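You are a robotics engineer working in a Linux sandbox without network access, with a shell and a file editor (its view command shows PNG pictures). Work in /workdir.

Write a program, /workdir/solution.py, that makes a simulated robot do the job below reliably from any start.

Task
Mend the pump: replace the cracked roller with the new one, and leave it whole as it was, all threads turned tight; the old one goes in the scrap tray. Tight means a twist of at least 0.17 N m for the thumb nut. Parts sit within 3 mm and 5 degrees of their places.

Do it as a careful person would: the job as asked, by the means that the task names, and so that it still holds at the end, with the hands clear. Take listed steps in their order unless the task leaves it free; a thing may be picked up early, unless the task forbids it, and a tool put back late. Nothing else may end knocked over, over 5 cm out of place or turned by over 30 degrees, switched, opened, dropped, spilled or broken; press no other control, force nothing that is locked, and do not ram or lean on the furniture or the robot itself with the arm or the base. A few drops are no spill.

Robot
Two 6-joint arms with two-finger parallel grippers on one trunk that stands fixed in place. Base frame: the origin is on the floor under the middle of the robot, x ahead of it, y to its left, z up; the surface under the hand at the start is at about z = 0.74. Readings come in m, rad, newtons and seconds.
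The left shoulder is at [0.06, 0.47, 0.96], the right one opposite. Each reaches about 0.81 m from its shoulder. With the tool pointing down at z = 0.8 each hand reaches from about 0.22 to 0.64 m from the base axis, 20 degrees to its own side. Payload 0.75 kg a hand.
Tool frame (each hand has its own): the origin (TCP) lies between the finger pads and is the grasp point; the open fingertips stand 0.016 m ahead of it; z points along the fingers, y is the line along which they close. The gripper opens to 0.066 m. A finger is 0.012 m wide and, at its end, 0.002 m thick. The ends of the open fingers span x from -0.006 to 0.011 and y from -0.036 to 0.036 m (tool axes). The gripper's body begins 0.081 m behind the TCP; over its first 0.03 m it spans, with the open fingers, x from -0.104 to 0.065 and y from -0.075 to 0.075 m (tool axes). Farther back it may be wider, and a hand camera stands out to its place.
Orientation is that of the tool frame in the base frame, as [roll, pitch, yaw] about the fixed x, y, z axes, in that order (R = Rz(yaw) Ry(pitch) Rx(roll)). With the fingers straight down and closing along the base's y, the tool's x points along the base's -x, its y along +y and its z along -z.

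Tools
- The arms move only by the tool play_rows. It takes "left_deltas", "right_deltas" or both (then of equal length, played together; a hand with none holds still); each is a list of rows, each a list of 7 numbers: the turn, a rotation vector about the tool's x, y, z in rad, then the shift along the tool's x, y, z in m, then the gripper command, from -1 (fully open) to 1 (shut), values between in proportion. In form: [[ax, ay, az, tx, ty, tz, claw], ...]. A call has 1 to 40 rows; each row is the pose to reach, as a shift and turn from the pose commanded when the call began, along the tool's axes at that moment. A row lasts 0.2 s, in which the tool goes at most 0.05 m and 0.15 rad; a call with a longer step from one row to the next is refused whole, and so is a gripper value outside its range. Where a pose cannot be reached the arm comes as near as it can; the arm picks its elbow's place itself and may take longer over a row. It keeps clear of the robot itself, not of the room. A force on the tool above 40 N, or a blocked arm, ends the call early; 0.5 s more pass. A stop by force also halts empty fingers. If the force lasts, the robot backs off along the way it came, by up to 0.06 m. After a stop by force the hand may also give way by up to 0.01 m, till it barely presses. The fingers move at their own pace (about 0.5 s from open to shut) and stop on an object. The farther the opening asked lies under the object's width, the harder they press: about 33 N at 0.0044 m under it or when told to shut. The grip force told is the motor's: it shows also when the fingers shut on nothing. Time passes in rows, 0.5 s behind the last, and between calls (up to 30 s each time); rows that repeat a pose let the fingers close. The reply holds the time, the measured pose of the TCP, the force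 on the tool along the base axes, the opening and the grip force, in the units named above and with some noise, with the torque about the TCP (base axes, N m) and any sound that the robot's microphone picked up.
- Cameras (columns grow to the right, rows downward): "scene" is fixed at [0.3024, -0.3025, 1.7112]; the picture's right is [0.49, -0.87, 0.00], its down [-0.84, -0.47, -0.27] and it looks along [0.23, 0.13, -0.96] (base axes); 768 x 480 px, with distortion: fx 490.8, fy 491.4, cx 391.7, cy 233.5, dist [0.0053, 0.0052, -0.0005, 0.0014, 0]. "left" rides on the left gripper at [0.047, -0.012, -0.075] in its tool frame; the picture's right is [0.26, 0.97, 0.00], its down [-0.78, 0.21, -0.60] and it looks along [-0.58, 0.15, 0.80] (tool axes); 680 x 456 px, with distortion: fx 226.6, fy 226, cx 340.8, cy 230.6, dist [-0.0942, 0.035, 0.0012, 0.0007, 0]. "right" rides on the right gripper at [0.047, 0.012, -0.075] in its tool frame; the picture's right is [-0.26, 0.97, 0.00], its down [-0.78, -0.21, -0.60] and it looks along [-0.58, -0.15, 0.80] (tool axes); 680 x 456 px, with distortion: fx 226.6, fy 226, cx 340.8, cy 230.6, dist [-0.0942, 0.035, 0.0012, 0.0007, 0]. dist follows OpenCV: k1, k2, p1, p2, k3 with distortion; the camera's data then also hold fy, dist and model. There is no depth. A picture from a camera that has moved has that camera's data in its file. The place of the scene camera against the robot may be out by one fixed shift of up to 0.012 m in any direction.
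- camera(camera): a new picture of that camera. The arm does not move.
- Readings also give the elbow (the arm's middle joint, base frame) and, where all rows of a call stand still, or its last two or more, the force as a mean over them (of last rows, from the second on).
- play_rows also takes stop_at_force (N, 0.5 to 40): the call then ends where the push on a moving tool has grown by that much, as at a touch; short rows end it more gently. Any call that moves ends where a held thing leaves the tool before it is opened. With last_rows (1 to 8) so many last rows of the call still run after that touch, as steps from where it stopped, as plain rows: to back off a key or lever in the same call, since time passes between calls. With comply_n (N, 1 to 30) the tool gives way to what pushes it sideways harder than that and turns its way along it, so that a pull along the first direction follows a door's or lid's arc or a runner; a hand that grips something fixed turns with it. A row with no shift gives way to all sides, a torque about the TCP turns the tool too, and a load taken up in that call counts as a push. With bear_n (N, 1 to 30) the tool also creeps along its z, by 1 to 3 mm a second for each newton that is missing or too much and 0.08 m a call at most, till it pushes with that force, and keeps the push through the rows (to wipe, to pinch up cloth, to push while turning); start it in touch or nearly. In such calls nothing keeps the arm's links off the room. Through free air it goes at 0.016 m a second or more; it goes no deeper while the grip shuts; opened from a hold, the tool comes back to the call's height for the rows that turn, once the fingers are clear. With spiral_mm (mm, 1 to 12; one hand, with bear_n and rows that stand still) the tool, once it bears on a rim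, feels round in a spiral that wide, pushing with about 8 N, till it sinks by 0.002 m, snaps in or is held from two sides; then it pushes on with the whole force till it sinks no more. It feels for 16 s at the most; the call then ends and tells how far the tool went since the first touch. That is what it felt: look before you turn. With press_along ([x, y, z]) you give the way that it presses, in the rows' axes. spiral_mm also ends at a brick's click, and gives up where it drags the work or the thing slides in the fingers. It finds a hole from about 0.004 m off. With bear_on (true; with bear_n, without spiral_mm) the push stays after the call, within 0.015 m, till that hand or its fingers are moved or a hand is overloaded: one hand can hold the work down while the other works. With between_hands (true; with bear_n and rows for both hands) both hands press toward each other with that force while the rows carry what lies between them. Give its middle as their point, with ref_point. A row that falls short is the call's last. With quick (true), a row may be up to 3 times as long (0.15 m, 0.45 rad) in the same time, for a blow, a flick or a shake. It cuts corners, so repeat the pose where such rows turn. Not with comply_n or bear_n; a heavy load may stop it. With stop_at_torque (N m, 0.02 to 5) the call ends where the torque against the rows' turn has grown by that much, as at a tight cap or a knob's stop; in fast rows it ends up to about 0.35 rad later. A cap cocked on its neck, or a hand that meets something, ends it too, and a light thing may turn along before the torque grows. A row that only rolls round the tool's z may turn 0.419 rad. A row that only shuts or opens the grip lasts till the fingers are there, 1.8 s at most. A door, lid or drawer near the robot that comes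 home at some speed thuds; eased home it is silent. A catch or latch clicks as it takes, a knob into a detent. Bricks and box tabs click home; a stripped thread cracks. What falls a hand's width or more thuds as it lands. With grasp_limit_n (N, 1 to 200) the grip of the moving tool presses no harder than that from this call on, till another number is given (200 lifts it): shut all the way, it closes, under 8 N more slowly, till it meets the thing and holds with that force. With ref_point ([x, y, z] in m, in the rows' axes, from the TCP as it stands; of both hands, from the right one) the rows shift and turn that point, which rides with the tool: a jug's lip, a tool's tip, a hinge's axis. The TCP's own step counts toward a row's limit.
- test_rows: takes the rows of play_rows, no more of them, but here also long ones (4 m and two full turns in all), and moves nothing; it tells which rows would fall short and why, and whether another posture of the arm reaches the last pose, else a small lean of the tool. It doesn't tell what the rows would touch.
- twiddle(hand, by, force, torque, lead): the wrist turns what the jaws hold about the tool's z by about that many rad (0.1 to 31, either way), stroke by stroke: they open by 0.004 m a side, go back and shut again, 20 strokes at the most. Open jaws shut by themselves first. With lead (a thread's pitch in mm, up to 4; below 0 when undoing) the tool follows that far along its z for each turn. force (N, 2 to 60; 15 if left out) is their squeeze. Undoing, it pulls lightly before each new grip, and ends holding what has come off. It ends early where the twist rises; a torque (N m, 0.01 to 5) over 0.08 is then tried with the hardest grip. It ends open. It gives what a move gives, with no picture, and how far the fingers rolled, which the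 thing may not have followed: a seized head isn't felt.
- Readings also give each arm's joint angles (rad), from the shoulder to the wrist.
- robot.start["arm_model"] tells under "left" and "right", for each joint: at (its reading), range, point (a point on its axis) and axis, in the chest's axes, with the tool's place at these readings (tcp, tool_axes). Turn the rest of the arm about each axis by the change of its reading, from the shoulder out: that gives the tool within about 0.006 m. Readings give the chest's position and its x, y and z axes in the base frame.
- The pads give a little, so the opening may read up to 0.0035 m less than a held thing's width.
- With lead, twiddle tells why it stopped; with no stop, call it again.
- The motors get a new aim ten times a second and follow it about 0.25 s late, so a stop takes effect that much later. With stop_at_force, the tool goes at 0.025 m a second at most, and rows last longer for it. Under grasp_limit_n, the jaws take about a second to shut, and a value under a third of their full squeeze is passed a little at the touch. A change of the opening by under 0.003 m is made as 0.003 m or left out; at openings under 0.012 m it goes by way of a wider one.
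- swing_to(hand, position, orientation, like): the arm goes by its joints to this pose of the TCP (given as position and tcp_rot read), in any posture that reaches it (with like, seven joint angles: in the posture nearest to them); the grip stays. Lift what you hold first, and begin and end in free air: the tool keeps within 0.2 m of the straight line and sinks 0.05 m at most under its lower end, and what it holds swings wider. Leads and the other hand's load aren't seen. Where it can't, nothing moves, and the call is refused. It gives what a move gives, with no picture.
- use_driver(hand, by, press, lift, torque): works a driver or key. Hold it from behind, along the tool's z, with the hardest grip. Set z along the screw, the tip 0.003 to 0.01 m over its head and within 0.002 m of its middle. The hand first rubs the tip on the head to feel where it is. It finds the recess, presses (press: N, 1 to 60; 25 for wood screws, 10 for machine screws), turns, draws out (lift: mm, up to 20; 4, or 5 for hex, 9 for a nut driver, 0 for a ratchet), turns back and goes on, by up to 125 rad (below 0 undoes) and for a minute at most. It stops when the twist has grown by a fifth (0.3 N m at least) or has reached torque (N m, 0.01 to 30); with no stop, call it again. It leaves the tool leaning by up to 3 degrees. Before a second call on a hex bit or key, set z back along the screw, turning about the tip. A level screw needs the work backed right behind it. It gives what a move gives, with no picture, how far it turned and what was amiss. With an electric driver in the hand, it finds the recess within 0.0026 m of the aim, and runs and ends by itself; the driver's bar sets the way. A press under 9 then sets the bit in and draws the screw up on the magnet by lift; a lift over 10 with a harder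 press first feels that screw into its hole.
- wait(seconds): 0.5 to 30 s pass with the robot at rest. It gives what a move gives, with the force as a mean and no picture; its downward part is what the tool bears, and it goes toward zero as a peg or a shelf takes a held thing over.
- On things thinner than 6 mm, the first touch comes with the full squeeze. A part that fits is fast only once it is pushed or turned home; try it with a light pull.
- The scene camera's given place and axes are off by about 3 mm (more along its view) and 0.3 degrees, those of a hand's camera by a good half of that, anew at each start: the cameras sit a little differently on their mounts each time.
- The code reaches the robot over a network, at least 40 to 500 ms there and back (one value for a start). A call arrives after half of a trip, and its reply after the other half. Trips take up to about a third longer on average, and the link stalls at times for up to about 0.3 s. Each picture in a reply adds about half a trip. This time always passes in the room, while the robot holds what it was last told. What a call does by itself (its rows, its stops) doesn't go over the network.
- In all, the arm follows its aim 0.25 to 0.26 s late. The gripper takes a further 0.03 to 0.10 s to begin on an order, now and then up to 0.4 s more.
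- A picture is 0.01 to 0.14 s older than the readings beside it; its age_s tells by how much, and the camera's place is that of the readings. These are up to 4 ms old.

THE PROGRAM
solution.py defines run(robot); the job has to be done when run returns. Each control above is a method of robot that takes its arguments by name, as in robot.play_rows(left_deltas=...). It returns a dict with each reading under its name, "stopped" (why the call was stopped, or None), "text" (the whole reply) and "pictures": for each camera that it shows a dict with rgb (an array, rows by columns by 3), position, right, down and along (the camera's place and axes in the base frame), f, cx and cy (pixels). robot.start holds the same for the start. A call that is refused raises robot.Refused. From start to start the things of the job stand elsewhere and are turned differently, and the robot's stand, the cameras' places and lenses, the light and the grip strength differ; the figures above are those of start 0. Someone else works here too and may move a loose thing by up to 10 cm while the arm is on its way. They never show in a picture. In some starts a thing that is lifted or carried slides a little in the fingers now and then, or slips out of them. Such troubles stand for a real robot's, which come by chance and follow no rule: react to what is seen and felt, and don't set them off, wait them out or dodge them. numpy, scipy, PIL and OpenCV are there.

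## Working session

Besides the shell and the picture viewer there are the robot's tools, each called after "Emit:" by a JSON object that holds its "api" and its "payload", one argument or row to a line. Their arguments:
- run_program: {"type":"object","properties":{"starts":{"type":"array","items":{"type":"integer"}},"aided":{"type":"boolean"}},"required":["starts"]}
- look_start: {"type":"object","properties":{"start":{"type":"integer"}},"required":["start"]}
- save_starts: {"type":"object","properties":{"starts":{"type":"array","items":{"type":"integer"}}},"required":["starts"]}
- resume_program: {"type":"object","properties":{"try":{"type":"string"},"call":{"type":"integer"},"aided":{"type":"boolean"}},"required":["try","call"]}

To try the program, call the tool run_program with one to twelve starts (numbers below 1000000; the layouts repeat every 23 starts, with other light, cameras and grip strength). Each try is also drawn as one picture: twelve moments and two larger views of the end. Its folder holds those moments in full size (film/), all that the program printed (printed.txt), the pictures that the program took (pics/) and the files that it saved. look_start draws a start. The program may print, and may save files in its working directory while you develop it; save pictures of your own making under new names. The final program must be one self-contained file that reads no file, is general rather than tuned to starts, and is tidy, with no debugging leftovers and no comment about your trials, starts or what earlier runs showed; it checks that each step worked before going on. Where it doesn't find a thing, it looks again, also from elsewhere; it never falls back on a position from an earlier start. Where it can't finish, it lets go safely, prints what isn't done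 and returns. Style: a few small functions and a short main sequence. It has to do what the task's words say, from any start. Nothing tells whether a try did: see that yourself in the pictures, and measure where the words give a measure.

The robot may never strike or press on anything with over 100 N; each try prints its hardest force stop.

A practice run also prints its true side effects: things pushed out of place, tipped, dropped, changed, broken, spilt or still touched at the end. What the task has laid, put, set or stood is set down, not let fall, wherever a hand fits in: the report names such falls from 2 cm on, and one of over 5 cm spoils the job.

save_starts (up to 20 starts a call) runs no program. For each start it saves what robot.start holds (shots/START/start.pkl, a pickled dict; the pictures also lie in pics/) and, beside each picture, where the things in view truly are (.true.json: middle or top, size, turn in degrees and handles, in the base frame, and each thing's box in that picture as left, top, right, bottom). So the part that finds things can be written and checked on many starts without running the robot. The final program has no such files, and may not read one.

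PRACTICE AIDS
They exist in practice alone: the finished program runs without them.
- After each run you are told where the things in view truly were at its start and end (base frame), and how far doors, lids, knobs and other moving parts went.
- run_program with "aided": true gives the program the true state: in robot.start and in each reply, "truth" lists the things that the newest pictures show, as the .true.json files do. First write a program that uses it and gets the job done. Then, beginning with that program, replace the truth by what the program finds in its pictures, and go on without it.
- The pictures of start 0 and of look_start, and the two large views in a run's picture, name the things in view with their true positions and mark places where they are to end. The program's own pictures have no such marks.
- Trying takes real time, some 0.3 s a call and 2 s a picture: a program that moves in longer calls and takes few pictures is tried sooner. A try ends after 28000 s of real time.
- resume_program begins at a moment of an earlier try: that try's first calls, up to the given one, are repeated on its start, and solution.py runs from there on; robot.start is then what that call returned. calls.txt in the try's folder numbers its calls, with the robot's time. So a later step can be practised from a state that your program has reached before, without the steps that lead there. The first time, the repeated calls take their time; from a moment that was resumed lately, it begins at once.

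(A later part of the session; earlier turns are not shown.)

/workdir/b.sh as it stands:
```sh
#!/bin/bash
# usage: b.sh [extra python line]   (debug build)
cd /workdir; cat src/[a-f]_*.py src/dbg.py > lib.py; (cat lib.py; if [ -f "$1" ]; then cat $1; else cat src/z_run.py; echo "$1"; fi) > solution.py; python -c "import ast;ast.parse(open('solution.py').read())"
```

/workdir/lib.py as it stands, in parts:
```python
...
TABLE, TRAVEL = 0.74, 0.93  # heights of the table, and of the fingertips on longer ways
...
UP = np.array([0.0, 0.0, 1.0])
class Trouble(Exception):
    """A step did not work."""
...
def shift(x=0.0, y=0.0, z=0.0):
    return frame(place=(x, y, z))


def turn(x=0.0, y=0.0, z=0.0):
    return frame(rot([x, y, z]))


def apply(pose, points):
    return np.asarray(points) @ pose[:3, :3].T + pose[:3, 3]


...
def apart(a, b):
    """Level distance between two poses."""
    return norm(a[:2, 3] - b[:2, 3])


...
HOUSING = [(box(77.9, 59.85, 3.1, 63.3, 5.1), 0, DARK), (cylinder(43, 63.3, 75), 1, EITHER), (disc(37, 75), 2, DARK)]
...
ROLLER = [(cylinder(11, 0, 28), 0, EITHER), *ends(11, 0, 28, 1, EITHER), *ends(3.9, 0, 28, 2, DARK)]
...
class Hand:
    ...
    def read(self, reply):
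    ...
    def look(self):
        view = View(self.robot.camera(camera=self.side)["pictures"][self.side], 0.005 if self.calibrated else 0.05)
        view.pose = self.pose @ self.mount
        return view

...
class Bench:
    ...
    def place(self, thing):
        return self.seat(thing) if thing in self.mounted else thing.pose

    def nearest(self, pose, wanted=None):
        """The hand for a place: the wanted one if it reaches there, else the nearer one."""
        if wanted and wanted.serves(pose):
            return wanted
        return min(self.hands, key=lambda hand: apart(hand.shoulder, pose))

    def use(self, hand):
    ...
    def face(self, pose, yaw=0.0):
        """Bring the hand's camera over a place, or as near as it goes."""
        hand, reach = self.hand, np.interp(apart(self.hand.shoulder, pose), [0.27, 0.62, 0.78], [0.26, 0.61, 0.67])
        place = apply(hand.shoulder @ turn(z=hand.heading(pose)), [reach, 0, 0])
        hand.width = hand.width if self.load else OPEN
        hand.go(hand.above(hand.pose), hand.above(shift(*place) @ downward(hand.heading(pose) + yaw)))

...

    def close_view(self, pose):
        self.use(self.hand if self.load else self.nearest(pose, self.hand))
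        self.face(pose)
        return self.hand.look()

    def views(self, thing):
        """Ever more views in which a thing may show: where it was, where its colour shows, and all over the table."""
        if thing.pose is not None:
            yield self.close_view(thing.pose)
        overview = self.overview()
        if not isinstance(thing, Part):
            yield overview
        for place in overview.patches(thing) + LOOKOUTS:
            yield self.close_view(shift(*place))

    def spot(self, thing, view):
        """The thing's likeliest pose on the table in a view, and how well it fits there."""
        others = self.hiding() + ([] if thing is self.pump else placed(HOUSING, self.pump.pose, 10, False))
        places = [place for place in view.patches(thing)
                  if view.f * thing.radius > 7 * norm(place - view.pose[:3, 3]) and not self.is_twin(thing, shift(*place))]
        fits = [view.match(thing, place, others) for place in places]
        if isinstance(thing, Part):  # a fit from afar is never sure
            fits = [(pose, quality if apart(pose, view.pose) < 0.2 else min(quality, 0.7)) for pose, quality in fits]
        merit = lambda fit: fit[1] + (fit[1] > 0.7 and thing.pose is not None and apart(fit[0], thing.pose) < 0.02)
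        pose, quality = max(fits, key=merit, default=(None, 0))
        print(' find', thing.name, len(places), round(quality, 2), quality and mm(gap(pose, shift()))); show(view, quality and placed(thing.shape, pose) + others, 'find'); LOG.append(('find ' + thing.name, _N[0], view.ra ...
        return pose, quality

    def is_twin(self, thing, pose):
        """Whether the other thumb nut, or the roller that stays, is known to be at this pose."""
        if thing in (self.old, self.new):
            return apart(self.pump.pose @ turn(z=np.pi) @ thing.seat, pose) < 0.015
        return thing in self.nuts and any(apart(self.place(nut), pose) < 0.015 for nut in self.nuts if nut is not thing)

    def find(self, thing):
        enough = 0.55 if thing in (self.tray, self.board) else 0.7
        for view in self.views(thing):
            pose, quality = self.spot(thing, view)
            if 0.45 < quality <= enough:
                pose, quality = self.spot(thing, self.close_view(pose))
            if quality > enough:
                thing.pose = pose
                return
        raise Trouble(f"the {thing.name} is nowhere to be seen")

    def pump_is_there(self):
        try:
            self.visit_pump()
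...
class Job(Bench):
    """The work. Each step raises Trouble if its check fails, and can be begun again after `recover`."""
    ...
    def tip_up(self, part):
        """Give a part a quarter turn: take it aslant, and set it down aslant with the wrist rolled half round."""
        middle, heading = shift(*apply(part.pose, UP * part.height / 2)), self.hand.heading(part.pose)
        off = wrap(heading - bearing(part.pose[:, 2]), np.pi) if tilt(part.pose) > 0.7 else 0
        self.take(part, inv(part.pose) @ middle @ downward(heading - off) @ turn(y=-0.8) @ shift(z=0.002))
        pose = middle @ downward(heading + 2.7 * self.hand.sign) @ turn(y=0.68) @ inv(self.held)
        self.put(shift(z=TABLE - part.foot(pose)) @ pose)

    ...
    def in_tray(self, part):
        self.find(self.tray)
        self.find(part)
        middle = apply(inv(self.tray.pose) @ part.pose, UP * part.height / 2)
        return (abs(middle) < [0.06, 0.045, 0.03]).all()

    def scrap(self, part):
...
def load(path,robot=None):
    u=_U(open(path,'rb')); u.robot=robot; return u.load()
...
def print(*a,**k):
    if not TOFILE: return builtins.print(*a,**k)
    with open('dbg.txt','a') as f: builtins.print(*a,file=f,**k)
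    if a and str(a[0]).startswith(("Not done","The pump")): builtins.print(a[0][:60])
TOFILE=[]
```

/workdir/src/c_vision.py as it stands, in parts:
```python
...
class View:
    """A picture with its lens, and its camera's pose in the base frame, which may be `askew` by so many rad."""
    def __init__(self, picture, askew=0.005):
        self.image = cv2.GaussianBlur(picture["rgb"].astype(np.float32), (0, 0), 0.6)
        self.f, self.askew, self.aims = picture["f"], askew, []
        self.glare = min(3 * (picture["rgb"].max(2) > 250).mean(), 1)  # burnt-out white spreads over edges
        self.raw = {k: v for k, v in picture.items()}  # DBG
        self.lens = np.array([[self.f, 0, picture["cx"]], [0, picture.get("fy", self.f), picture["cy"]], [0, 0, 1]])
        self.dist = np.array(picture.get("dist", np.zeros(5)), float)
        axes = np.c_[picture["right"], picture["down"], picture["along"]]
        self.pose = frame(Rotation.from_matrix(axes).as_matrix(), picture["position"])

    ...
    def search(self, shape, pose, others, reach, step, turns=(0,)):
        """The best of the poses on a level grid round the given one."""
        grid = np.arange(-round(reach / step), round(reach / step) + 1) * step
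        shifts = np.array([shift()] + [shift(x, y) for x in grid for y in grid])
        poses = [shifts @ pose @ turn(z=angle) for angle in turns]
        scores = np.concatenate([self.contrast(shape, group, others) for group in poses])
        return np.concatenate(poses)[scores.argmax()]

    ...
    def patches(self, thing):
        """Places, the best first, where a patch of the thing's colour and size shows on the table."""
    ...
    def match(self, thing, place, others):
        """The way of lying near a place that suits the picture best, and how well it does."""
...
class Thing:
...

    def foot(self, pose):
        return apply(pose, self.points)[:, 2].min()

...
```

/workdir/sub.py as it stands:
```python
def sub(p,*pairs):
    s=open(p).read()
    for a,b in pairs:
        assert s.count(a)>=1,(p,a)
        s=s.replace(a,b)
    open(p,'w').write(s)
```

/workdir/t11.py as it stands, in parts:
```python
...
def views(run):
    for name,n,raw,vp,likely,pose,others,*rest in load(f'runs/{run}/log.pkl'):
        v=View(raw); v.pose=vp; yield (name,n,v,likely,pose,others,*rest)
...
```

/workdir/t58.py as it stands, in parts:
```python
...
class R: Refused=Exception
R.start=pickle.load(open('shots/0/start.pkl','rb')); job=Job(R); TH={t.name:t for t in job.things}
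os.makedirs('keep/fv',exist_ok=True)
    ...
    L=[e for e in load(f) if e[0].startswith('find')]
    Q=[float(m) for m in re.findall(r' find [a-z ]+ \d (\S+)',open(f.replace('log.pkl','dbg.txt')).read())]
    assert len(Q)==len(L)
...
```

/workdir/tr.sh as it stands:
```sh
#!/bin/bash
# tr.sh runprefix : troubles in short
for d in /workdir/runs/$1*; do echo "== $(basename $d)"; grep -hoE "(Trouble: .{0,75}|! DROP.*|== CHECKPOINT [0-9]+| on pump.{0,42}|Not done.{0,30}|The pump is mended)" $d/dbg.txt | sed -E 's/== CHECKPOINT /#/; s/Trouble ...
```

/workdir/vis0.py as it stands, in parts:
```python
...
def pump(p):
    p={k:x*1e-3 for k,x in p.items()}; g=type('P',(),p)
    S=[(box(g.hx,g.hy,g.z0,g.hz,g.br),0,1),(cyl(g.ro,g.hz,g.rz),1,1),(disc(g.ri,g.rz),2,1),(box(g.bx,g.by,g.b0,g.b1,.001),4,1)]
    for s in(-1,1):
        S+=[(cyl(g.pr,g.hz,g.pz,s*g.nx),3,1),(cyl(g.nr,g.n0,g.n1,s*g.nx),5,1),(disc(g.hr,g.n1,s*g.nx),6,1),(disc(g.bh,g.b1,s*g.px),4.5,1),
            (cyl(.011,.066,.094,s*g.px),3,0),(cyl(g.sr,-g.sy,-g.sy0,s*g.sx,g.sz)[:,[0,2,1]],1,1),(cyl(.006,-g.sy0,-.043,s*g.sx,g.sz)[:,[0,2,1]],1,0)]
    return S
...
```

```bash
cd /workdir && grep -h "   T " runs/052_start4412/dbg.txt | tr ';' '\n' | grep "thumb nut" | sed 's/^ *//' | sort | uniq -c | sort -rn | head -8; ls runs/052_start4412 | grep -E "_on" | tr '\n' ' ' | cut -c1-900; grep -n "find cover 4 0.64" runs/052_start4398/dbg.txt
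```

```text
      7 T thumb nut [0.564, -0.405, 0.753] -54.0 90
      5 T thumb nut [0.405, 0.023, 0.86] 30.0 0
      2 T thumb nut [0.366, 0.053, 0.816] -131.0 90
      2 T thumb nut [0.313, -0.059, 0.86] -140.0 0
      1 T thumb nut [-0.401, -1.441, 0.013] 141.0 96
d024_on.jpg d025_on.jpg d026_on.jpg d027_on.jpg d028_on.jpg d029_on.jpg d030_on.jpg d031_on.jpg d032_on.jpg d033_on.jpg d034_on.jpg d035_on.jpg d037_on.jpg d038_on.jpg d039_on.jpg d040_on.jpg d041_on.jpg d042_on.jpg d058_on.jpg d059_on.jpg d060_on.jpg d061_on.jpg d062_on.jpg d063_on.jpg d064_on.jpg d065_on.jpg d066_on.jpg d067_on.jpg d068_on.jpg d069_on.jpg d088_on.jpg d089_on.jpg d090_on.jpg d091_on.jpg d092_on.jpg d093_on.jpg d094_on.jpg d095_on.jpg d096_on.jpg d097_on.jpg d098_on.jpg d099_on.jpg d118_on.jpg d119_on.jpg d120_on.jpg d121_on.jpg d122_on.jpg d123_on.jpg d124_on.jpg d125_on.jpg d126_on.jpg d127_on.jpg d128_on.jpg d129_on.jpg d131_on.jpg d132_on.jpg d133_on.jpg d134_on.jpg d135_on.jpg d136_on.jpg d137_on.jpg d138_on.jpg d139_on.jpg d140_on.jpg d141_on.jpg d142_on.jpg d166_on.jpg d167_on.jpg d168_on.jpg d169_on.jpg d170_on.jpg d171_on.jpg d172_on.jpg d173_on.jpg d174_on.jpg 
278: find cover 4 0.64 [397.1 -36.6 739.6][ 0.  -0.  70.3]
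```

View /workdir/runs/052_start4412/film.png

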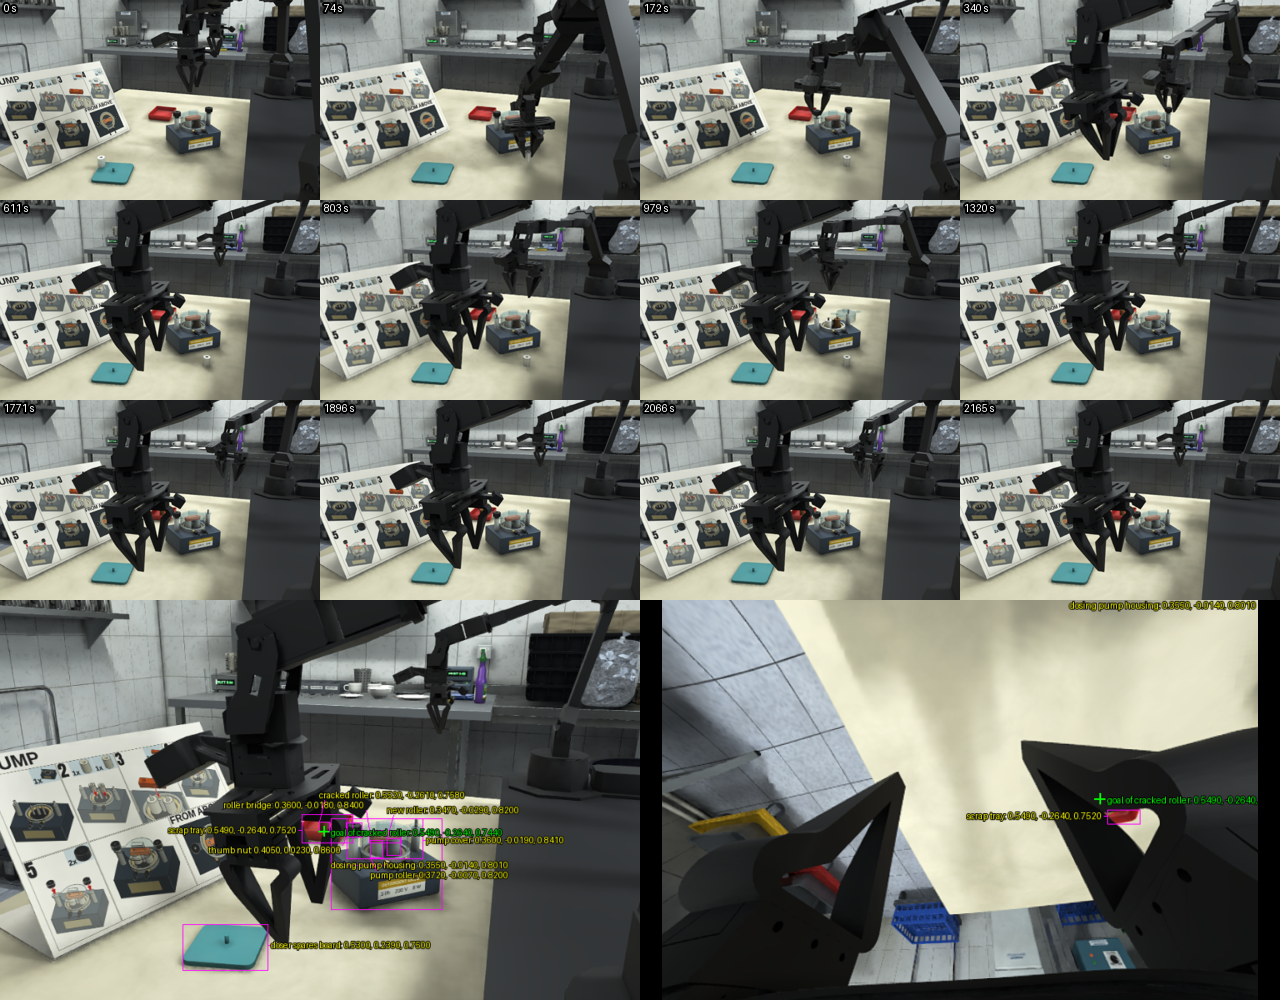

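```bash
cd /workdir && python - <<'EOF'
from sub import sub
sub('src/c_vision.py',
('self.f, self.askew, self.aims = picture["f"], askew, []','self.f, self.askew, self.aim = picture["f"], askew, None'),
('''    def foot(self, pose):
''','''    def middle(self, pose):
        return apply(pose, UP * self.height / 2)

    def foot(self, pose):
'''))
sub('src/e_job.py',
('''    def close_view(self, pose):
        self.use(self.hand if self.load else self.nearest(pose, self.hand))
        self.face(pose)
        return self.hand.look()
''','''    def close_view(self, place):
        self.use(self.hand if self.load else self.nearest(shift(*place), self.hand))
        self.face(shift(*place))
        view = self.hand.look()
        view.aim = np.r_[place[:2], TABLE]
        return view
'''),
('yield self.close_view(thing.pose)','yield self.close_view(thing.middle(thing.pose))'),
('yield self.close_view(shift(*place))','yield self.close_view(place)'),
('self.spot(thing, self.close_view(pose))','self.spot(thing, self.close_view(thing.middle(pose)))'),
('''        places = [place for place in view.patches(thing)
                  if view.f * thing.radius > 7 * norm(place - view.pose[:3, 3]) and not self.is_twin(thing, shift(*place))]
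        fits = [view.match(thing, place, others) for place in places]
        if isinstance(thing, Part):  # a fit from afar is never sure
            fits = [(pose, quality if apart(pose, view.pose) < 0.2 else min(quality, 0.7)) for pose, quality in fits]
''','''        places = view.patches(thing) + [view.aim] * isinstance(thing, Part)  # glare may hide its colour
        fits = [view.match(thing, place, others) for place in places if view.f * thing.radius > 7 * norm(place - view.pose[:3, 3])]
        if isinstance(thing, Part):  # a fit from afar is never sure
            fits = [(pose, quality if apart(pose, view.pose) < 0.2 else min(quality, 0.7))
                    for pose, quality in fits if not self.is_twin(thing, pose)]
'''),
('''    def is_twin(self, thing, pose):
        """Whether the other thumb nut, or the roller that stays, is known to be at this pose."""
        if thing in (self.old, self.new):
            return apart(self.pump.pose @ turn(z=np.pi) @ thing.seat, pose) < 0.015
        return thing in self.nuts and any(apart(self.place(nut), pose) < 0.015 for nut in self.nuts if nut is not thing)
''','''    def is_twin(self, part, pose):
        """Whether another part of the same shape is known to be at this pose."""
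        twins = [self.place(thing) for thing in self.things if thing.shape is part.shape and thing is not part]
        twins += [self.pump.pose @ turn(z=np.pi) @ part.seat] * (part.shape is ROLLER)  # the roller that stays
        return any(norm((part.middle(twin) - part.middle(pose))[:2]) < 0.015 for twin in twins)
'''),
('''                thing.pose = pose
                return
        raise Trouble(f"the {thing.name} is nowhere to be seen")
''','''                thing.pose = pose
                return
        if isinstance(thing, Part):
            thing.pose = self.pump.pose  # the one place that is left
        raise Trouble(f"the {thing.name} is nowhere to be seen")
'''),
('shift(*apply(part.pose, UP * part.height / 2)), self.hand.heading','shift(*part.middle(part.pose)), self.hand.heading'),
('''        middle = apply(inv(self.tray.pose) @ part.pose, UP * part.height / 2)
        return (abs(middle) < [0.06, 0.045, 0.03]).all()
''','''        return (abs(part.middle(inv(self.tray.pose) @ part.pose)) < [0.06, 0.045, 0.03]).all()
'''))
EOF
./b.sh ""; cat > t63.py <<'EOF'
# replay the logged find views with the new spot
from lib import *
import glob,sys,re,lib
lib.show=lambda *a,**k:None
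class R: Refused=Exception; last={}
for run in sys.argv[1:]:
    f=f'runs/{run}/log.pkl'
    L=[e for e in load(f) if e[0].startswith('find')]
    Q=[float(m) for m in re.findall(r' find [a-z ]+ \d (\S+)',open(f.replace('log.pkl','dbg.txt')).read())]
    R.start=pickle.load(open('shots/0/start.pkl','rb')); job=Job(R); TH={t.name:t for t in job.things}; job.is_twin=lambda *a:False
    seen=set()
    for e,q in zip(L,Q):
        t=TH[e[0][5:]]
        key=(e[0],*np.round(e[3][:3,3]*40))
        if not isinstance(t,Part) or key in seen: continue
        seen.add(key)
        v=View(e[2]); v.pose=e[3]; job.pump.pose=e[8]; fing=e[6][:len(e[6])-len(HOUSING)]; job.hiding=lambda:fing
        tips=np.vstack([s[0] for s in fing]); tips=tips[np.argsort(tips[:,2])[:8]].mean(0); v.aim=np.r_[tips[:2],TABLE]
        TOFILE.append(1); lib.print=lambda *a,**k:None
        p,q2=job.spot(t,v)
        if (q2>.7)!=(q>.7) or (q2>.6 and q2<=.7 and apart(p,v.pose)<.2) or (q>.7 and norm(t.middle(p)-t.middle(e[5]))>.003): builtins.print(run,e[1],e[0],q,'->',round(q2,2),t.middle(p).round(3),'glare',round(v.glare,2),'was',e[5] is not None and t.middle(e[5]).round(3))
    builtins.print(run,len(seen))
EOF
export OMP_NUM_THREADS=1; (python t63.py 052_start4398 052_start4394 050_start3702 050_start3683 052_start2319 > v/o0.txt 2>&1 & python t63.py 052_start4412 052_start4408 052_start4413 050_start2308 > v/o1.txt 2>&1; wait); cat v/o0.txt v/o1.txt
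```

```text
052_start4398 63 find cover 0.0 -> 0.94 [ 0.423 -0.492  0.766] glare 1 was False
052_start4398 24
052_start4394 47 find thumb nut 0.0 -> 1.0 [0.354 0.277 0.748] glare 0.0 was False
052_start4394 51 find thumb nut 0.0 -> 1.0 [0.354 0.278 0.748] glare 0.0 was False
052_start4394 55 find thumb nut 0.0 -> 1.0 [0.353 0.278 0.748] glare 0.0 was False
052_start4394 56 find thumb nut 0.0 -> 1.0 [0.354 0.277 0.748] glare 0.0 was False
052_start4394 89 find thumb nut 0.0 -> 1.0 [0.354 0.279 0.748] glare 0.0 was False
052_start4394 26
050_start3702 13 find new roller 0.0 -> 0.97 [ 0.331 -0.005  0.757] glare 0.59 was False
050_start3702 13
050_start3683 85 find cover 0.0 -> 0.95 [0.393 0.4   0.763] glare 1 was False
050_start3683 88 find cover 0.62 -> 0.63 [0.393 0.401 0.765] glare 0.39 was [0.393 0.401 0.765]
050_start3683 12
052_start2319 9
052_start4412 72 find thumb nut 0.0 -> 1.0 [ 0.55  -0.423  0.753] glare 0.01 was [ 0.7   -0.6    0.749]
052_start4412 73 find thumb nut 0.0 -> 1.0 [ 0.55  -0.421  0.753] glare 0.15 was False
052_start4412 85 find thumb nut 0.0 -> 1.0 [ 0.55  -0.423  0.752] glare 0.0 was False
052_start4412 86 find thumb nut 0.0 -> 1.0 [ 0.549 -0.422  0.753] glare 0.0 was False
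052_start4412 115 find thumb nut 0.0 -> 1.0 [ 0.549 -0.423  0.753] glare 0.0 was False
052_start4412 158 find thumb nut 0.0 -> 1.0 [ 0.549 -0.423  0.753] glare 0.0 was False
052_start4412 52
052_start4408 23
052_start4413 14
050_start2308 82 find cover 0.66 -> 0.94 [ 0.349 -0.477  0.765] glare 0.33 was [ 0.349 -0.477  0.765]
050_start2308 11
```

```bash
cd /workdir && cat > near.py <<'EOF'
import re,sys,glob
for d in sorted(glob.glob(f'runs/{sys.argv[1]}*/dbg.txt')):
    t=open(d).read(); out=[]; ck=0; run=0
    for l in t.split('\n'):
        if m:=re.match(r'== CHECKPOINT (\d+)',l): ck=int(m[1])
        if m:=re.match(r' find ([a-z ]+) \d (\S+)',l):
            run+=1
            if float(m[2])>(.55 if m[1][0]=='s' else .45 if m[1]=='pump' else .7):
                if run>1: out.append(f'#{ck} find {m[1][:7]} x{run}')
                if float(m[2])<.77 and m[1][0] not in 'sp': out.append(f'#{ck} find {m[1][:7]} q{m[2]}')
                run=0
        if (m:=re.search(r'sight \[.*\] (\S+) ',l)) and float(m[1])<.78: out.append(f'#{ck} sight {m[1]}')
        if (m:=re.search(r'measure ([a-z ]+) \[.*\] (\S+)',l)) and float(m[2])<(.3 if m[1]=='cover' else .56): out.append(f'#{ck} m {m[1][:7]} {m[2]}')
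    print(d[14:-8],'; '.join(out)[:330])
EOF
python near.py 042; python near.py 050
```

```text
1150 
1152 #1 find new rol x12
1153 #3 sight 0.74; #7 sight 0.76; #12 sight 0.75
1155 
1156 #1 find new rol x2; #1 find new rol x2; #8 find new rol x12
1157 
1161 #8 m new rol 0.54
1162 #0 sight 0.28; #0 find scrap t x7
1165 
1166 
1170 #0 find spares  x2
1172 
2303 #8 m new rol 0.0
2308 #10 find cover x2
2319 #0 sight 0.34; #0 find scrap t x2
3681 #0 find pump x2; #0 sight 0.39; #0 find spares  x2; #8 m new rol 0.0; #8 m new rol 0.52
3683 #0 find pump x2; #0 sight 0.16; #0 sight 0.15; #0 find scrap t x2; #0 find spares  x2; #10 find cover x5
3687 
3690 #0 find pump x2; #0 find spares  x2; #9 m bridge 0.0
3694 
3695 #0 find pump x2
3699 
3701 #8 m new rol 0.5
3702 #1 find new rol x5; #8 find new rol x2
```

```bash
cd /workdir && ./b.sh "" && rm -f runs/04[46]_*/log.pkl runs/052_*/log.pkl && df -h /workdir | tail -1
```

```text
/dev/vda        252G   12G   70G  15% /
```

Emit:
{"api": "run_program", "payload": {
  "starts": [4619,4642,4603,4610,4615,4616,4607,4604,4600,4612,4618,4398]
}}

```text
start 4619: the program ran to its end; ended at 779 s after 397 calls; force stops 0; side effects: none; picture: runs/053_start4619/film.png
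truly, at the start (base frame, m): dosing pump housing middle [0.355, -0.016, 0.801], turned -140.0 degrees; pump roller middle [0.372, -0.01, 0.82], turned -140.0 degrees; new roller middle [0.578, 0.222, 0.762], turned 91.0 degrees; roller bridge middle [0.359, -0.021, 0.84], turned -140.0 degrees; pump cover middle [0.359, -0.021, 0.841], turned -140.0 degrees; thumb nut middle [0.406, 0.018, 0.86], turned -140.0 degrees; thumb nut middle [0.312, -0.06, 0.86], turned -140.0 degrees; cracked roller middle [0.345, -0.032, 0.82], turned -140.0 degrees; scrap tray top [0.549, -0.264, 0.744], turned -88.0 degrees; scrap tray middle [0.549, -0.264, 0.752], turned -88.0 degrees; doser spares board middle [0.53, 0.239, 0.75], turned -78.0 degrees
truly, at the end (base frame, m): dosing pump housing middle [0.353, -0.015, 0.801], turned -139.0 degrees; pump roller middle [0.37, -0.009, 0.82], turned -139.0 degrees; new roller middle [0.345, -0.031, 0.82], turned 37.0 degrees; roller bridge middle [0.358, -0.019, 0.84], turned -139.0 degrees; pump cover middle [0.358, -0.019, 0.841], turned -139.0 degrees; thumb nut middle [0.403, 0.02, 0.86], turned -156.0 degrees; thumb nut middle [0.311, -0.06, 0.86], turned -170.0 degrees; cracked roller middle [0.554, -0.262, 0.758], turned -169.0 degrees; scrap tray top [0.549, -0.264, 0.744], turned -88.0 degrees; scrap tray middle [0.549, -0.264, 0.752], turned -88.0 degrees; doser spares board middle [0.53, 0.239, 0.75], turned -78.0 degrees
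The pump is mended.

start 4642: the program ran to its end; ended at 825 s after 403 calls; force stops 0; side effects: none; picture: runs/053_start4642/film.png
truly, at the start (base frame, m): dosing pump housing middle [0.355, -0.016, 0.801], turned -140.0 degrees; pump roller middle [0.372, -0.01, 0.82], turned -140.0 degrees; new roller middle [0.578, 0.222, 0.762], turned 91.0 degrees; roller bridge middle [0.359, -0.021, 0.84], turned -140.0 degrees; pump cover middle [0.359, -0.021, 0.841], turned -140.0 degrees; thumb nut middle [0.406, 0.018, 0.86], turned -140.0 degrees; thumb nut middle [0.312, -0.06, 0.86], turned -140.0 degrees; cracked roller middle [0.345, -0.032, 0.82], turned -140.0 degrees; scrap tray top [0.549, -0.264, 0.744], turned -88.0 degrees; doser spares board middle [0.53, 0.239, 0.75], turned -78.0 degrees; scrap tray middle [0.549, -0.264, 0.752], turned -88.0 degrees
truly, at the end (base frame, m): dosing pump housing middle [0.356, -0.011, 0.801], turned -137.0 degrees; pump roller middle [0.373, -0.003, 0.82], turned -137.0 degrees; new roller middle [0.348, -0.026, 0.82], turned 39.0 degrees; roller bridge middle [0.361, -0.015, 0.84], turned -136.0 degrees; pump cover middle [0.361, -0.014, 0.841], turned -137.0 degrees; thumb nut middle [0.405, 0.027, 0.86], turned -179.0 degrees; thumb nut middle [0.316, -0.057, 0.86], turned -154.0 degrees; cracked roller middle [0.552, -0.262, 0.758], turned -161.0 degrees; scrap tray top [0.549, -0.264, 0.744], turned -88.0 degrees; scrap tray middle [0.549, -0.264, 0.752], turned -88.0 degrees; doser spares board middle [0.53, 0.239, 0.75], turned -78.0 degrees
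The pump is mended.

start 4603: the program ran to its end; ended at 1128 s after 531 calls; force stops 0; side effects: none; picture: runs/053_start4603/film.png
truly, at the start (base frame, m): dosing pump housing middle [0.482, 0.067, 0.801], turned -73.0 degrees; pump roller middle [0.482, 0.085, 0.82], turned -73.0 degrees; new roller middle [0.615, 0.249, 0.754], turned -167.0 degrees; roller bridge middle [0.487, 0.069, 0.84], turned -73.0 degrees; pump cover middle [0.487, 0.069, 0.841], turned -73.0 degrees; thumb nut middle [0.469, 0.127, 0.86], turned -73.0 degrees; thumb nut middle [0.506, 0.011, 0.86], turned -73.0 degrees; cracked roller middle [0.493, 0.052, 0.82], turned -73.0 degrees; scrap tray top [0.55, -0.223, 0.744], turned -80.0 degrees; scrap tray middle [0.55, -0.223, 0.752], turned -80.0 degrees; doser spares board middle [0.587, 0.339, 0.75], turned -97.0 degrees
truly, at the end (base frame, m): dosing pump housing middle [0.476, 0.064, 0.801], turned -77.0 degrees; pump roller middle [0.478, 0.082, 0.82], turned -76.0 degrees; new roller middle [0.486, 0.049, 0.82], turned 146.0 degrees; roller bridge middle [0.482, 0.066, 0.84], turned -77.0 degrees; pump cover middle [0.481, 0.066, 0.841], turned -77.0 degrees; thumb nut middle [0.467, 0.124, 0.86], turned -114.0 degrees; thumb nut middle [0.496, 0.006, 0.86], turned -51.0 degrees; cracked roller middle [0.564, -0.221, 0.758], turned -99.0 degrees; scrap tray top [0.55, -0.223, 0.744], turned -80.0 degrees; doser spares board middle [0.587, 0.339, 0.75], turned -97.0 degrees; scrap tray middle [0.55, -0.223, 0.752], turned -80.0 degrees
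The pump is mended.

start 4610: the program ran to its end; ended at 822 s after 387 calls; force stops 0; side effects: none; picture: runs/053_start4610/film.png
truly, at the start (base frame, m): dosing pump housing middle [0.417, 0.053, 0.801], turned -144.0 degrees; pump roller middle [0.434, 0.058, 0.82], turned -144.0 degrees; new roller middle [0.553, 0.267, 0.762], turned 52.0 degrees; roller bridge middle [0.421, 0.048, 0.84], turned -144.0 degrees; pump cover middle [0.421, 0.048, 0.841], turned -144.0 degrees; thumb nut middle [0.47, 0.084, 0.86], turned -144.0 degrees; thumb nut middle [0.371, 0.012, 0.86], turned -144.0 degrees; cracked roller middle [0.407, 0.038, 0.82], turned -144.0 degrees; scrap tray top [0.497, -0.268, 0.744], turned -87.0 degrees; doser spares board middle [0.501, 0.236, 0.75], turned -108.0 degrees; scrap tray middle [0.497, -0.268, 0.752], turned -87.0 degrees
truly, at the end (base frame, m): dosing pump housing middle [0.413, 0.06, 0.801], turned -143.0 degrees; pump roller middle [0.431, 0.065, 0.82], turned -143.0 degrees; new roller middle [0.404, 0.044, 0.82], turned 102.0 degrees; roller bridge middle [0.417, 0.054, 0.84], turned -143.0 degrees; pump cover middle [0.417, 0.054, 0.841], turned -143.0 degrees; thumb nut middle [0.466, 0.091, 0.86], turned 172.0 degrees; thumb nut middle [0.368, 0.018, 0.86], turned -165.0 degrees; cracked roller middle [0.501, -0.27, 0.758], turned 87.0 degrees; scrap tray top [0.497, -0.267, 0.744], turned -87.0 degrees; scrap tray middle [0.497, -0.267, 0.752], turned -87.0 degrees; doser spares board middle [0.501, 0.236, 0.75], turned -108.0 degrees
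The pump is mended.

start 4615: the program ran to its end; ended at 1025 s after 431 calls; force stops 0; side effects: none; picture: runs/053_start4615/film.png
truly, at the start (base frame, m): dosing pump housing middle [0.434, -0.002, 0.801], turned -114.0 degrees; pump roller middle [0.447, 0.011, 0.82], turned -114.0 degrees; new roller middle [0.586, 0.196, 0.754], turned -149.0 degrees; roller bridge middle [0.44, -0.004, 0.84], turned -114.0 degrees; pump cover middle [0.44, -0.004, 0.841], turned -114.0 degrees; thumb nut middle [0.465, 0.051, 0.86], turned -114.0 degrees; thumb nut middle [0.414, -0.06, 0.86], turned -114.0 degrees; cracked roller middle [0.432, -0.02, 0.82], turned -114.0 degrees; scrap tray top [0.524, -0.311, 0.744], turned -72.0 degrees; scrap tray middle [0.524, -0.311, 0.752], turned -72.0 degrees; doser spares board middle [0.495, 0.228, 0.75], turned -68.0 degrees
truly, at the end (base frame, m): dosing pump housing middle [0.431, -0.003, 0.801], turned -108.0 degrees; pump roller middle [0.443, 0.012, 0.82], turned -108.0 degrees; new roller middle [0.432, -0.02, 0.82], turned 140.0 degrees; roller bridge middle [0.437, -0.004, 0.84], turned -108.0 degrees; pump cover middle [0.438, -0.004, 0.841], turned -108.0 degrees; thumb nut middle [0.456, 0.054, 0.86], turned -121.0 degrees; thumb nut middle [0.418, -0.063, 0.86], turned -139.0 degrees; cracked roller middle [0.527, -0.31, 0.758], turned -150.0 degrees; scrap tray top [0.524, -0.311, 0.744], turned -72.0 degrees; scrap tray middle [0.524, -0.311, 0.752], turned -72.0 degrees; doser spares board middle [0.495, 0.228, 0.75], turned -68.0 degrees
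The pump is mended.

start 4616: the program ran to its end; ended at 1016 s after 506 calls; force stops 0; side effects: none; picture: runs/053_start4616/film.png
truly, at the start (base frame, m): dosing pump housing middle [0.467, -0.088, 0.801], turned -117.0 degrees; pump roller middle [0.481, -0.076, 0.82], turned -117.0 degrees; new roller middle [0.557, 0.16, 0.762], turned -76.0 degrees; roller bridge middle [0.473, -0.091, 0.84], turned -117.0 degrees; pump cover middle [0.473, -0.091, 0.841], turned -117.0 degrees; thumb nut middle [0.501, -0.037, 0.86], turned -117.0 degrees; thumb nut middle [0.445, -0.145, 0.86], turned -117.0 degrees; cracked roller middle [0.465, -0.106, 0.82], turned -117.0 degrees; scrap tray top [0.554, -0.323, 0.744], turned -77.0 degrees; scrap tray middle [0.554, -0.323, 0.752], turned -77.0 degrees; doser spares board middle [0.533, 0.211, 0.75], turned -98.0 degrees
truly, at the end (base frame, m): dosing pump housing middle [0.467, -0.089, 0.801], turned -117.0 degrees; pump roller middle [0.48, -0.077, 0.82], turned -118.0 degrees; new roller middle [0.464, -0.107, 0.82], turned -112.0 degrees; roller bridge middle [0.472, -0.093, 0.84], turned -117.0 degrees; pump cover middle [0.472, -0.092, 0.841], turned -117.0 degrees; thumb nut middle [0.5, -0.038, 0.86], turned -150.0 degrees; thumb nut middle [0.444, -0.146, 0.86], turned -126.0 degrees; cracked roller middle [0.557, -0.324, 0.758], turned -153.0 degrees; scrap tray top [0.554, -0.323, 0.744], turned -77.0 degrees; scrap tray middle [0.554, -0.323, 0.752], turned -77.0 degrees; doser spares board middle [0.533, 0.211, 0.75], turned -98.0 degrees
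The pump is mended.

start 4607: the program ran to its end; ended at 1087 s after 569 calls; force stops 1, the hardest at 40 N; side effects: none; picture: runs/053_start4607/film.png
truly, at the start (base frame, m): dosing pump housing middle [0.471, 0.067, 0.801], turned -29.0 degrees; pump roller middle [0.459, 0.08, 0.82], turned -29.0 degrees; new roller middle [0.56, 0.306, 0.751], turned -108.0 degrees; roller bridge middle [0.474, 0.072, 0.84], turned -29.0 degrees; pump cover middle [0.474, 0.072, 0.841], turned -29.0 degrees; thumb nut middle [0.421, 0.101, 0.86], turned -29.0 degrees; thumb nut middle [0.528, 0.043, 0.86], turned -29.0 degrees; cracked roller middle [0.489, 0.064, 0.82], turned -29.0 degrees; scrap tray top [0.623, -0.267, 0.744], turned -97.0 degrees; doser spares board middle [0.621, 0.271, 0.75], turned -107.0 degrees; scrap tray middle [0.623, -0.267, 0.752], turned -97.0 degrees
truly, at the end (base frame, m): dosing pump housing middle [0.471, 0.067, 0.801], turned -29.0 degrees; pump roller middle [0.459, 0.08, 0.82], turned -29.0 degrees; new roller middle [0.489, 0.064, 0.82], turned -144.0 degrees; roller bridge middle [0.474, 0.072, 0.84], turned -29.0 degrees; pump cover middle [0.473, 0.071, 0.841], turned -29.0 degrees; thumb nut middle [0.421, 0.101, 0.86], turned -42.0 degrees; thumb nut middle [0.528, 0.043, 0.86], turned -52.0 degrees; cracked roller middle [0.624, -0.265, 0.758], turned -85.0 degrees; scrap tray top [0.623, -0.267, 0.744], turned -97.0 degrees; doser spares board middle [0.621, 0.271, 0.75], turned -107.0 degrees; scrap tray middle [0.623, -0.267, 0.752], turned -97.0 degrees
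The pump is mended.

start 4604: the program ran to its end; ended at 970 s after 451 calls; force stops 0; side effects: none; picture: runs/053_start4604/film.png
truly, at the start (base frame, m): dosing pump housing middle [0.455, -0.143, 0.801], turned -126.0 degrees; pump roller middle [0.47, -0.132, 0.82], turned -126.0 degrees; new roller middle [0.636, 0.119, 0.751], turned -94.0 degrees; roller bridge middle [0.46, -0.146, 0.84], turned -126.0 degrees; pump cover middle [0.46, -0.146, 0.841], turned -126.0 degrees; thumb nut middle [0.496, -0.097, 0.86], turned -126.0 degrees; thumb nut middle [0.425, -0.196, 0.86], turned -126.0 degrees; cracked roller middle [0.45, -0.16, 0.82], turned -126.0 degrees; scrap tray top [0.629, -0.381, 0.744], turned -110.0 degrees; doser spares board middle [0.568, 0.155, 0.75], turned -93.0 degrees
truly, at the end (base frame, m): dosing pump housing middle [0.455, -0.142, 0.801], turned -126.0 degrees; pump roller middle [0.47, -0.131, 0.82], turned -126.0 degrees; new roller middle [0.451, -0.159, 0.82], turned 161.0 degrees; roller bridge middle [0.46, -0.144, 0.84], turned -126.0 degrees; pump cover middle [0.461, -0.145, 0.841], turned -126.0 degrees; thumb nut middle [0.496, -0.095, 0.86], turned -145.0 degrees; cracked roller middle [0.632, -0.382, 0.758], turned -160.0 degrees; scrap tray top [0.63, -0.381, 0.744], turned -110.0 degrees; scrap tray middle [0.63, -0.381, 0.752], turned -110.0 degrees
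The pump is mended.

start 4600: the program ran to its end; ended at 1126 s after 529 calls; force stops 0; side effects: none; picture: runs/053_start4600/film.png
truly, at the start (base frame, m): dosing pump housing middle [0.529, -0.137, 0.801], turned -117.0 degrees; pump roller middle [0.542, -0.125, 0.82], turned -117.0 degrees; new roller middle [0.587, 0.146, 0.762], turned 110.0 degrees; roller bridge middle [0.534, -0.14, 0.84], turned -117.0 degrees; pump cover middle [0.534, -0.14, 0.841], turned -117.0 degrees; thumb nut middle [0.562, -0.086, 0.86], turned -117.0 degrees; thumb nut middle [0.506, -0.195, 0.86], turned -117.0 degrees; cracked roller middle [0.526, -0.156, 0.82], turned -117.0 degrees; scrap tray top [0.516, -0.374, 0.744], turned -91.0 degrees; doser spares board middle [0.546, 0.141, 0.75], turned -78.0 degrees; scrap tray middle [0.516, -0.374, 0.752], turned -91.0 degrees
truly, at the end (base frame, m): dosing pump housing middle [0.528, -0.138, 0.801], turned -117.0 degrees; pump roller middle [0.542, -0.126, 0.82], turned -118.0 degrees; new roller middle [0.526, -0.156, 0.82], turned 74.0 degrees; roller bridge middle [0.534, -0.141, 0.84], turned -117.0 degrees; pump cover middle [0.534, -0.14, 0.841], turned -117.0 degrees; thumb nut middle [0.562, -0.086, 0.86], turned -133.0 degrees; thumb nut middle [0.506, -0.195, 0.86], turned -127.0 degrees; cracked roller middle [0.518, -0.373, 0.758], turned -159.0 degrees; scrap tray top [0.516, -0.374, 0.744], turned -91.0 degrees; scrap tray middle [0.516, -0.374, 0.752], turned -91.0 degrees
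The pump is mended.

start 4612: the program ran to its end; ended at 1098 s after 555 calls; force stops 0; side effects: none; picture: runs/053_start4612/film.png
truly, at the start (base frame, m): dosing pump housing middle [0.526, -0.103, 0.801], turned -117.0 degrees; pump roller middle [0.539, -0.09, 0.82], turned -117.0 degrees; new roller middle [0.474, 0.146, 0.762], turned -66.0 degrees; roller bridge middle [0.531, -0.105, 0.84], turned -117.0 degrees; pump cover middle [0.531, -0.105, 0.841], turned -117.0 degrees; thumb nut middle [0.558, -0.051, 0.86], turned -117.0 degrees; thumb nut middle [0.504, -0.16, 0.86], turned -117.0 degrees; cracked roller middle [0.523, -0.121, 0.82], turned -117.0 degrees; scrap tray top [0.509, -0.358, 0.744], turned -94.0 degrees; doser spares board middle [0.51, 0.17, 0.75], turned -72.0 degrees; scrap tray middle [0.509, -0.358, 0.752], turned -94.0 degrees
truly, at the end (base frame, m): dosing pump housing middle [0.516, -0.101, 0.801], turned -110.0 degrees; pump roller middle [0.528, -0.087, 0.82], turned -110.0 degrees; new roller middle [0.516, -0.119, 0.82], turned -87.0 degrees; roller bridge middle [0.522, -0.104, 0.84], turned -110.0 degrees; pump cover middle [0.521, -0.104, 0.841], turned -110.0 degrees; thumb nut middle [0.543, -0.046, 0.86], turned -168.0 degrees; thumb nut middle [0.501, -0.16, 0.86], turned -127.0 degrees; cracked roller middle [0.513, -0.358, 0.758], turned -157.0 degrees; scrap tray top [0.509, -0.358, 0.744], turned -94.0 degrees; scrap tray middle [0.509, -0.358, 0.752], turned -94.0 degrees; doser spares board middle [0.51, 0.17, 0.75], turned -72.0 degrees
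The pump is mended.

start 4618: the program ran to its end; ended at 865 s after 439 calls; force stops 0; side effects: none; picture: runs/053_start4618/film.png
truly, at the start (base frame, m): dosing pump housing middle [0.443, -0.094, 0.801], turned -22.0 degrees; pump roller middle [0.429, -0.082, 0.82], turned -22.0 degrees; new roller middle [0.583, 0.129, 0.762], turned 14.0 degrees; roller bridge middle [0.445, -0.088, 0.84], turned -22.0 degrees; pump cover middle [0.445, -0.088, 0.841], turned -22.0 degrees; thumb nut middle [0.388, -0.065, 0.86], turned -22.0 degrees; thumb nut middle [0.501, -0.111, 0.86], turned -22.0 degrees; cracked roller middle [0.461, -0.095, 0.82], turned -22.0 degrees; scrap tray top [0.555, -0.314, 0.744], turned -76.0 degrees; doser spares board middle [0.552, 0.171, 0.75], turned -97.0 degrees; scrap tray middle [0.555, -0.314, 0.752], turned -76.0 degrees
truly, at the end (base frame, m): dosing pump housing middle [0.442, -0.097, 0.801], turned -23.0 degrees; pump roller middle [0.428, -0.084, 0.82], turned -29.0 degrees; new roller middle [0.46, -0.097, 0.82], turned -96.0 degrees; roller bridge middle [0.445, -0.091, 0.84], turned -23.0 degrees; pump cover middle [0.444, -0.091, 0.841], turned -23.0 degrees; thumb nut middle [0.388, -0.067, 0.86], turned -36.0 degrees; thumb nut middle [0.5, -0.115, 0.86], turned -61.0 degrees; cracked roller middle [0.556, -0.312, 0.758], turned 9.0 degrees; scrap tray middle [0.555, -0.314, 0.752], turned -76.0 degrees; doser spares board middle [0.552, 0.171, 0.75], turned -97.0 degrees
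The pump is mended.

start 4398: the program ran to its end; ended at 1064 s after 556 calls; force stops 2, the hardest at 40 N; side effects: none; picture: runs/053_start4398/film.png
truly, at the start (base frame, m): dosing pump housing middle [0.456, -0.063, 0.801], turned -145.0 degrees; pump roller middle [0.474, -0.058, 0.82], turned -145.0 degrees; new roller middle [0.585, 0.178, 0.762], turned 48.0 degrees; roller bridge middle [0.46, -0.068, 0.84], turned -145.0 degrees; pump cover middle [0.46, -0.068, 0.841], turned -145.0 degrees; thumb nut middle [0.51, -0.033, 0.86], turned -145.0 degrees; thumb nut middle [0.41, -0.103, 0.86], turned -145.0 degrees; cracked roller middle [0.445, -0.078, 0.82], turned -145.0 degrees; scrap tray top [0.57, -0.377, 0.744], turned -107.0 degrees; doser spares board middle [0.552, 0.147, 0.75], turned -73.0 degrees; scrap tray middle [0.57, -0.377, 0.752], turned -107.0 degrees
truly, at the end (base frame, m): dosing pump housing middle [0.454, -0.064, 0.801], turned -144.0 degrees; new roller middle [0.444, -0.079, 0.82], turned -11.0 degrees; roller bridge middle [0.458, -0.069, 0.84], turned -144.0 degrees; pump cover middle [0.457, -0.068, 0.841], turned -144.0 degrees; thumb nut middle [0.507, -0.033, 0.86], turned -123.0 degrees; thumb nut middle [0.408, -0.105, 0.86], turned -154.0 degrees; cracked roller middle [0.575, -0.374, 0.758], turned -178.0 degrees; scrap tray top [0.57, -0.377, 0.744], turned -107.0 degrees; scrap tray middle [0.57, -0.377, 0.752], turned -107.0 degrees
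The pump is mended.
```

```bash
cd /workdir && ./tr.sh 053 | sed 's/#[0-9]* //g' | paste - - | cut -c1-260; python near.py 053; grep -h -B3 "passed its limit" runs/053_start4607/dbg.txt runs/053_start4398/dbg.txt | cut -c1-150 | grep -v "^   T"; grep -c "mended" runs/053_start4604/printed.txt; cat runs/053_start4604/printed.txt | head -5
```

```text
== 053_start4398	T:(right hand): F 40 The pump is mended 
== 053_start4600	T:the bridge is not where it should be. The pump is mended 
== 053_start4603	The pump is mended 
== 053_start4604	The pump is mended 
== 053_start4607	The pump is mended 
== 053_start4610	The pump is mended 
== 053_start4612	The pump is mended 
== 053_start4615	The pump is mended 
== 053_start4616	The pump is mended 
== 053_start4618	T:the thumb nut is not where it should be. The pump is mended 
== 053_start4619	The pump is mended 
== 053_start4642	The pump is mended 
4398 #1 find new rol x2; #1 find new rol q0.71; #8 m new rol 0.55
4600 #9 m bridge 0.19
4603 
4604 #8 m new rol 0.55
4607 
4610 #0 find pump x3
4612 
4615 
4616 
4618 #0 find pump x2; #0 find scrap t x2; #0 find spares  x2; #11 m thumb n 0.0
4619 
4642 
stroke -0.70 twist -0.00 t 308.6 p [523.2  54.1 862.9] op 0.0234 F [ 11.8 -14.1   2.9] M [0.  0.1 0. ] gf 8.5 []
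[]
gripped t 310.1 p [523.2  54.1 863. ] op 0.0228 F [  8.6 -11.1   1. ] M [-0.08  0.03 -0.04] gf 31.3 []
  risen 0.0081 t 311.4 p [523.3  54.3 871.1] op 0.0228 F [-10.8  13.6   0.9] M [0.15 0.23 0.08] gf 30.8 ['stops so far: 1, the hardest at 40 N', 'stop
--
  measure cover [-0.3 -0.5  1.8][ 0.4  0.2 -0.1] 0.88
    miss [ -3.3  -5.6 -21.5][-0.9  1.6  0.1]
    miss [ -6.9  -5.6 -14.8][-0.9  2.2  0.4]
Trouble: stopped in row 6 (right hand): the force on the tool passed its limit at 40 N (the readings are from after the stop); the commanded pose is n
trouble t 611.2 p [ 429.7 -486.4  798. ] op 0.0246 F [0.1 0.9 4.9] M [-0.18  0.2   0.01] gf 0.0 ['stops so far: 2, the hardest at 40 N', 'stopped in r
1
The pump is mended.
```

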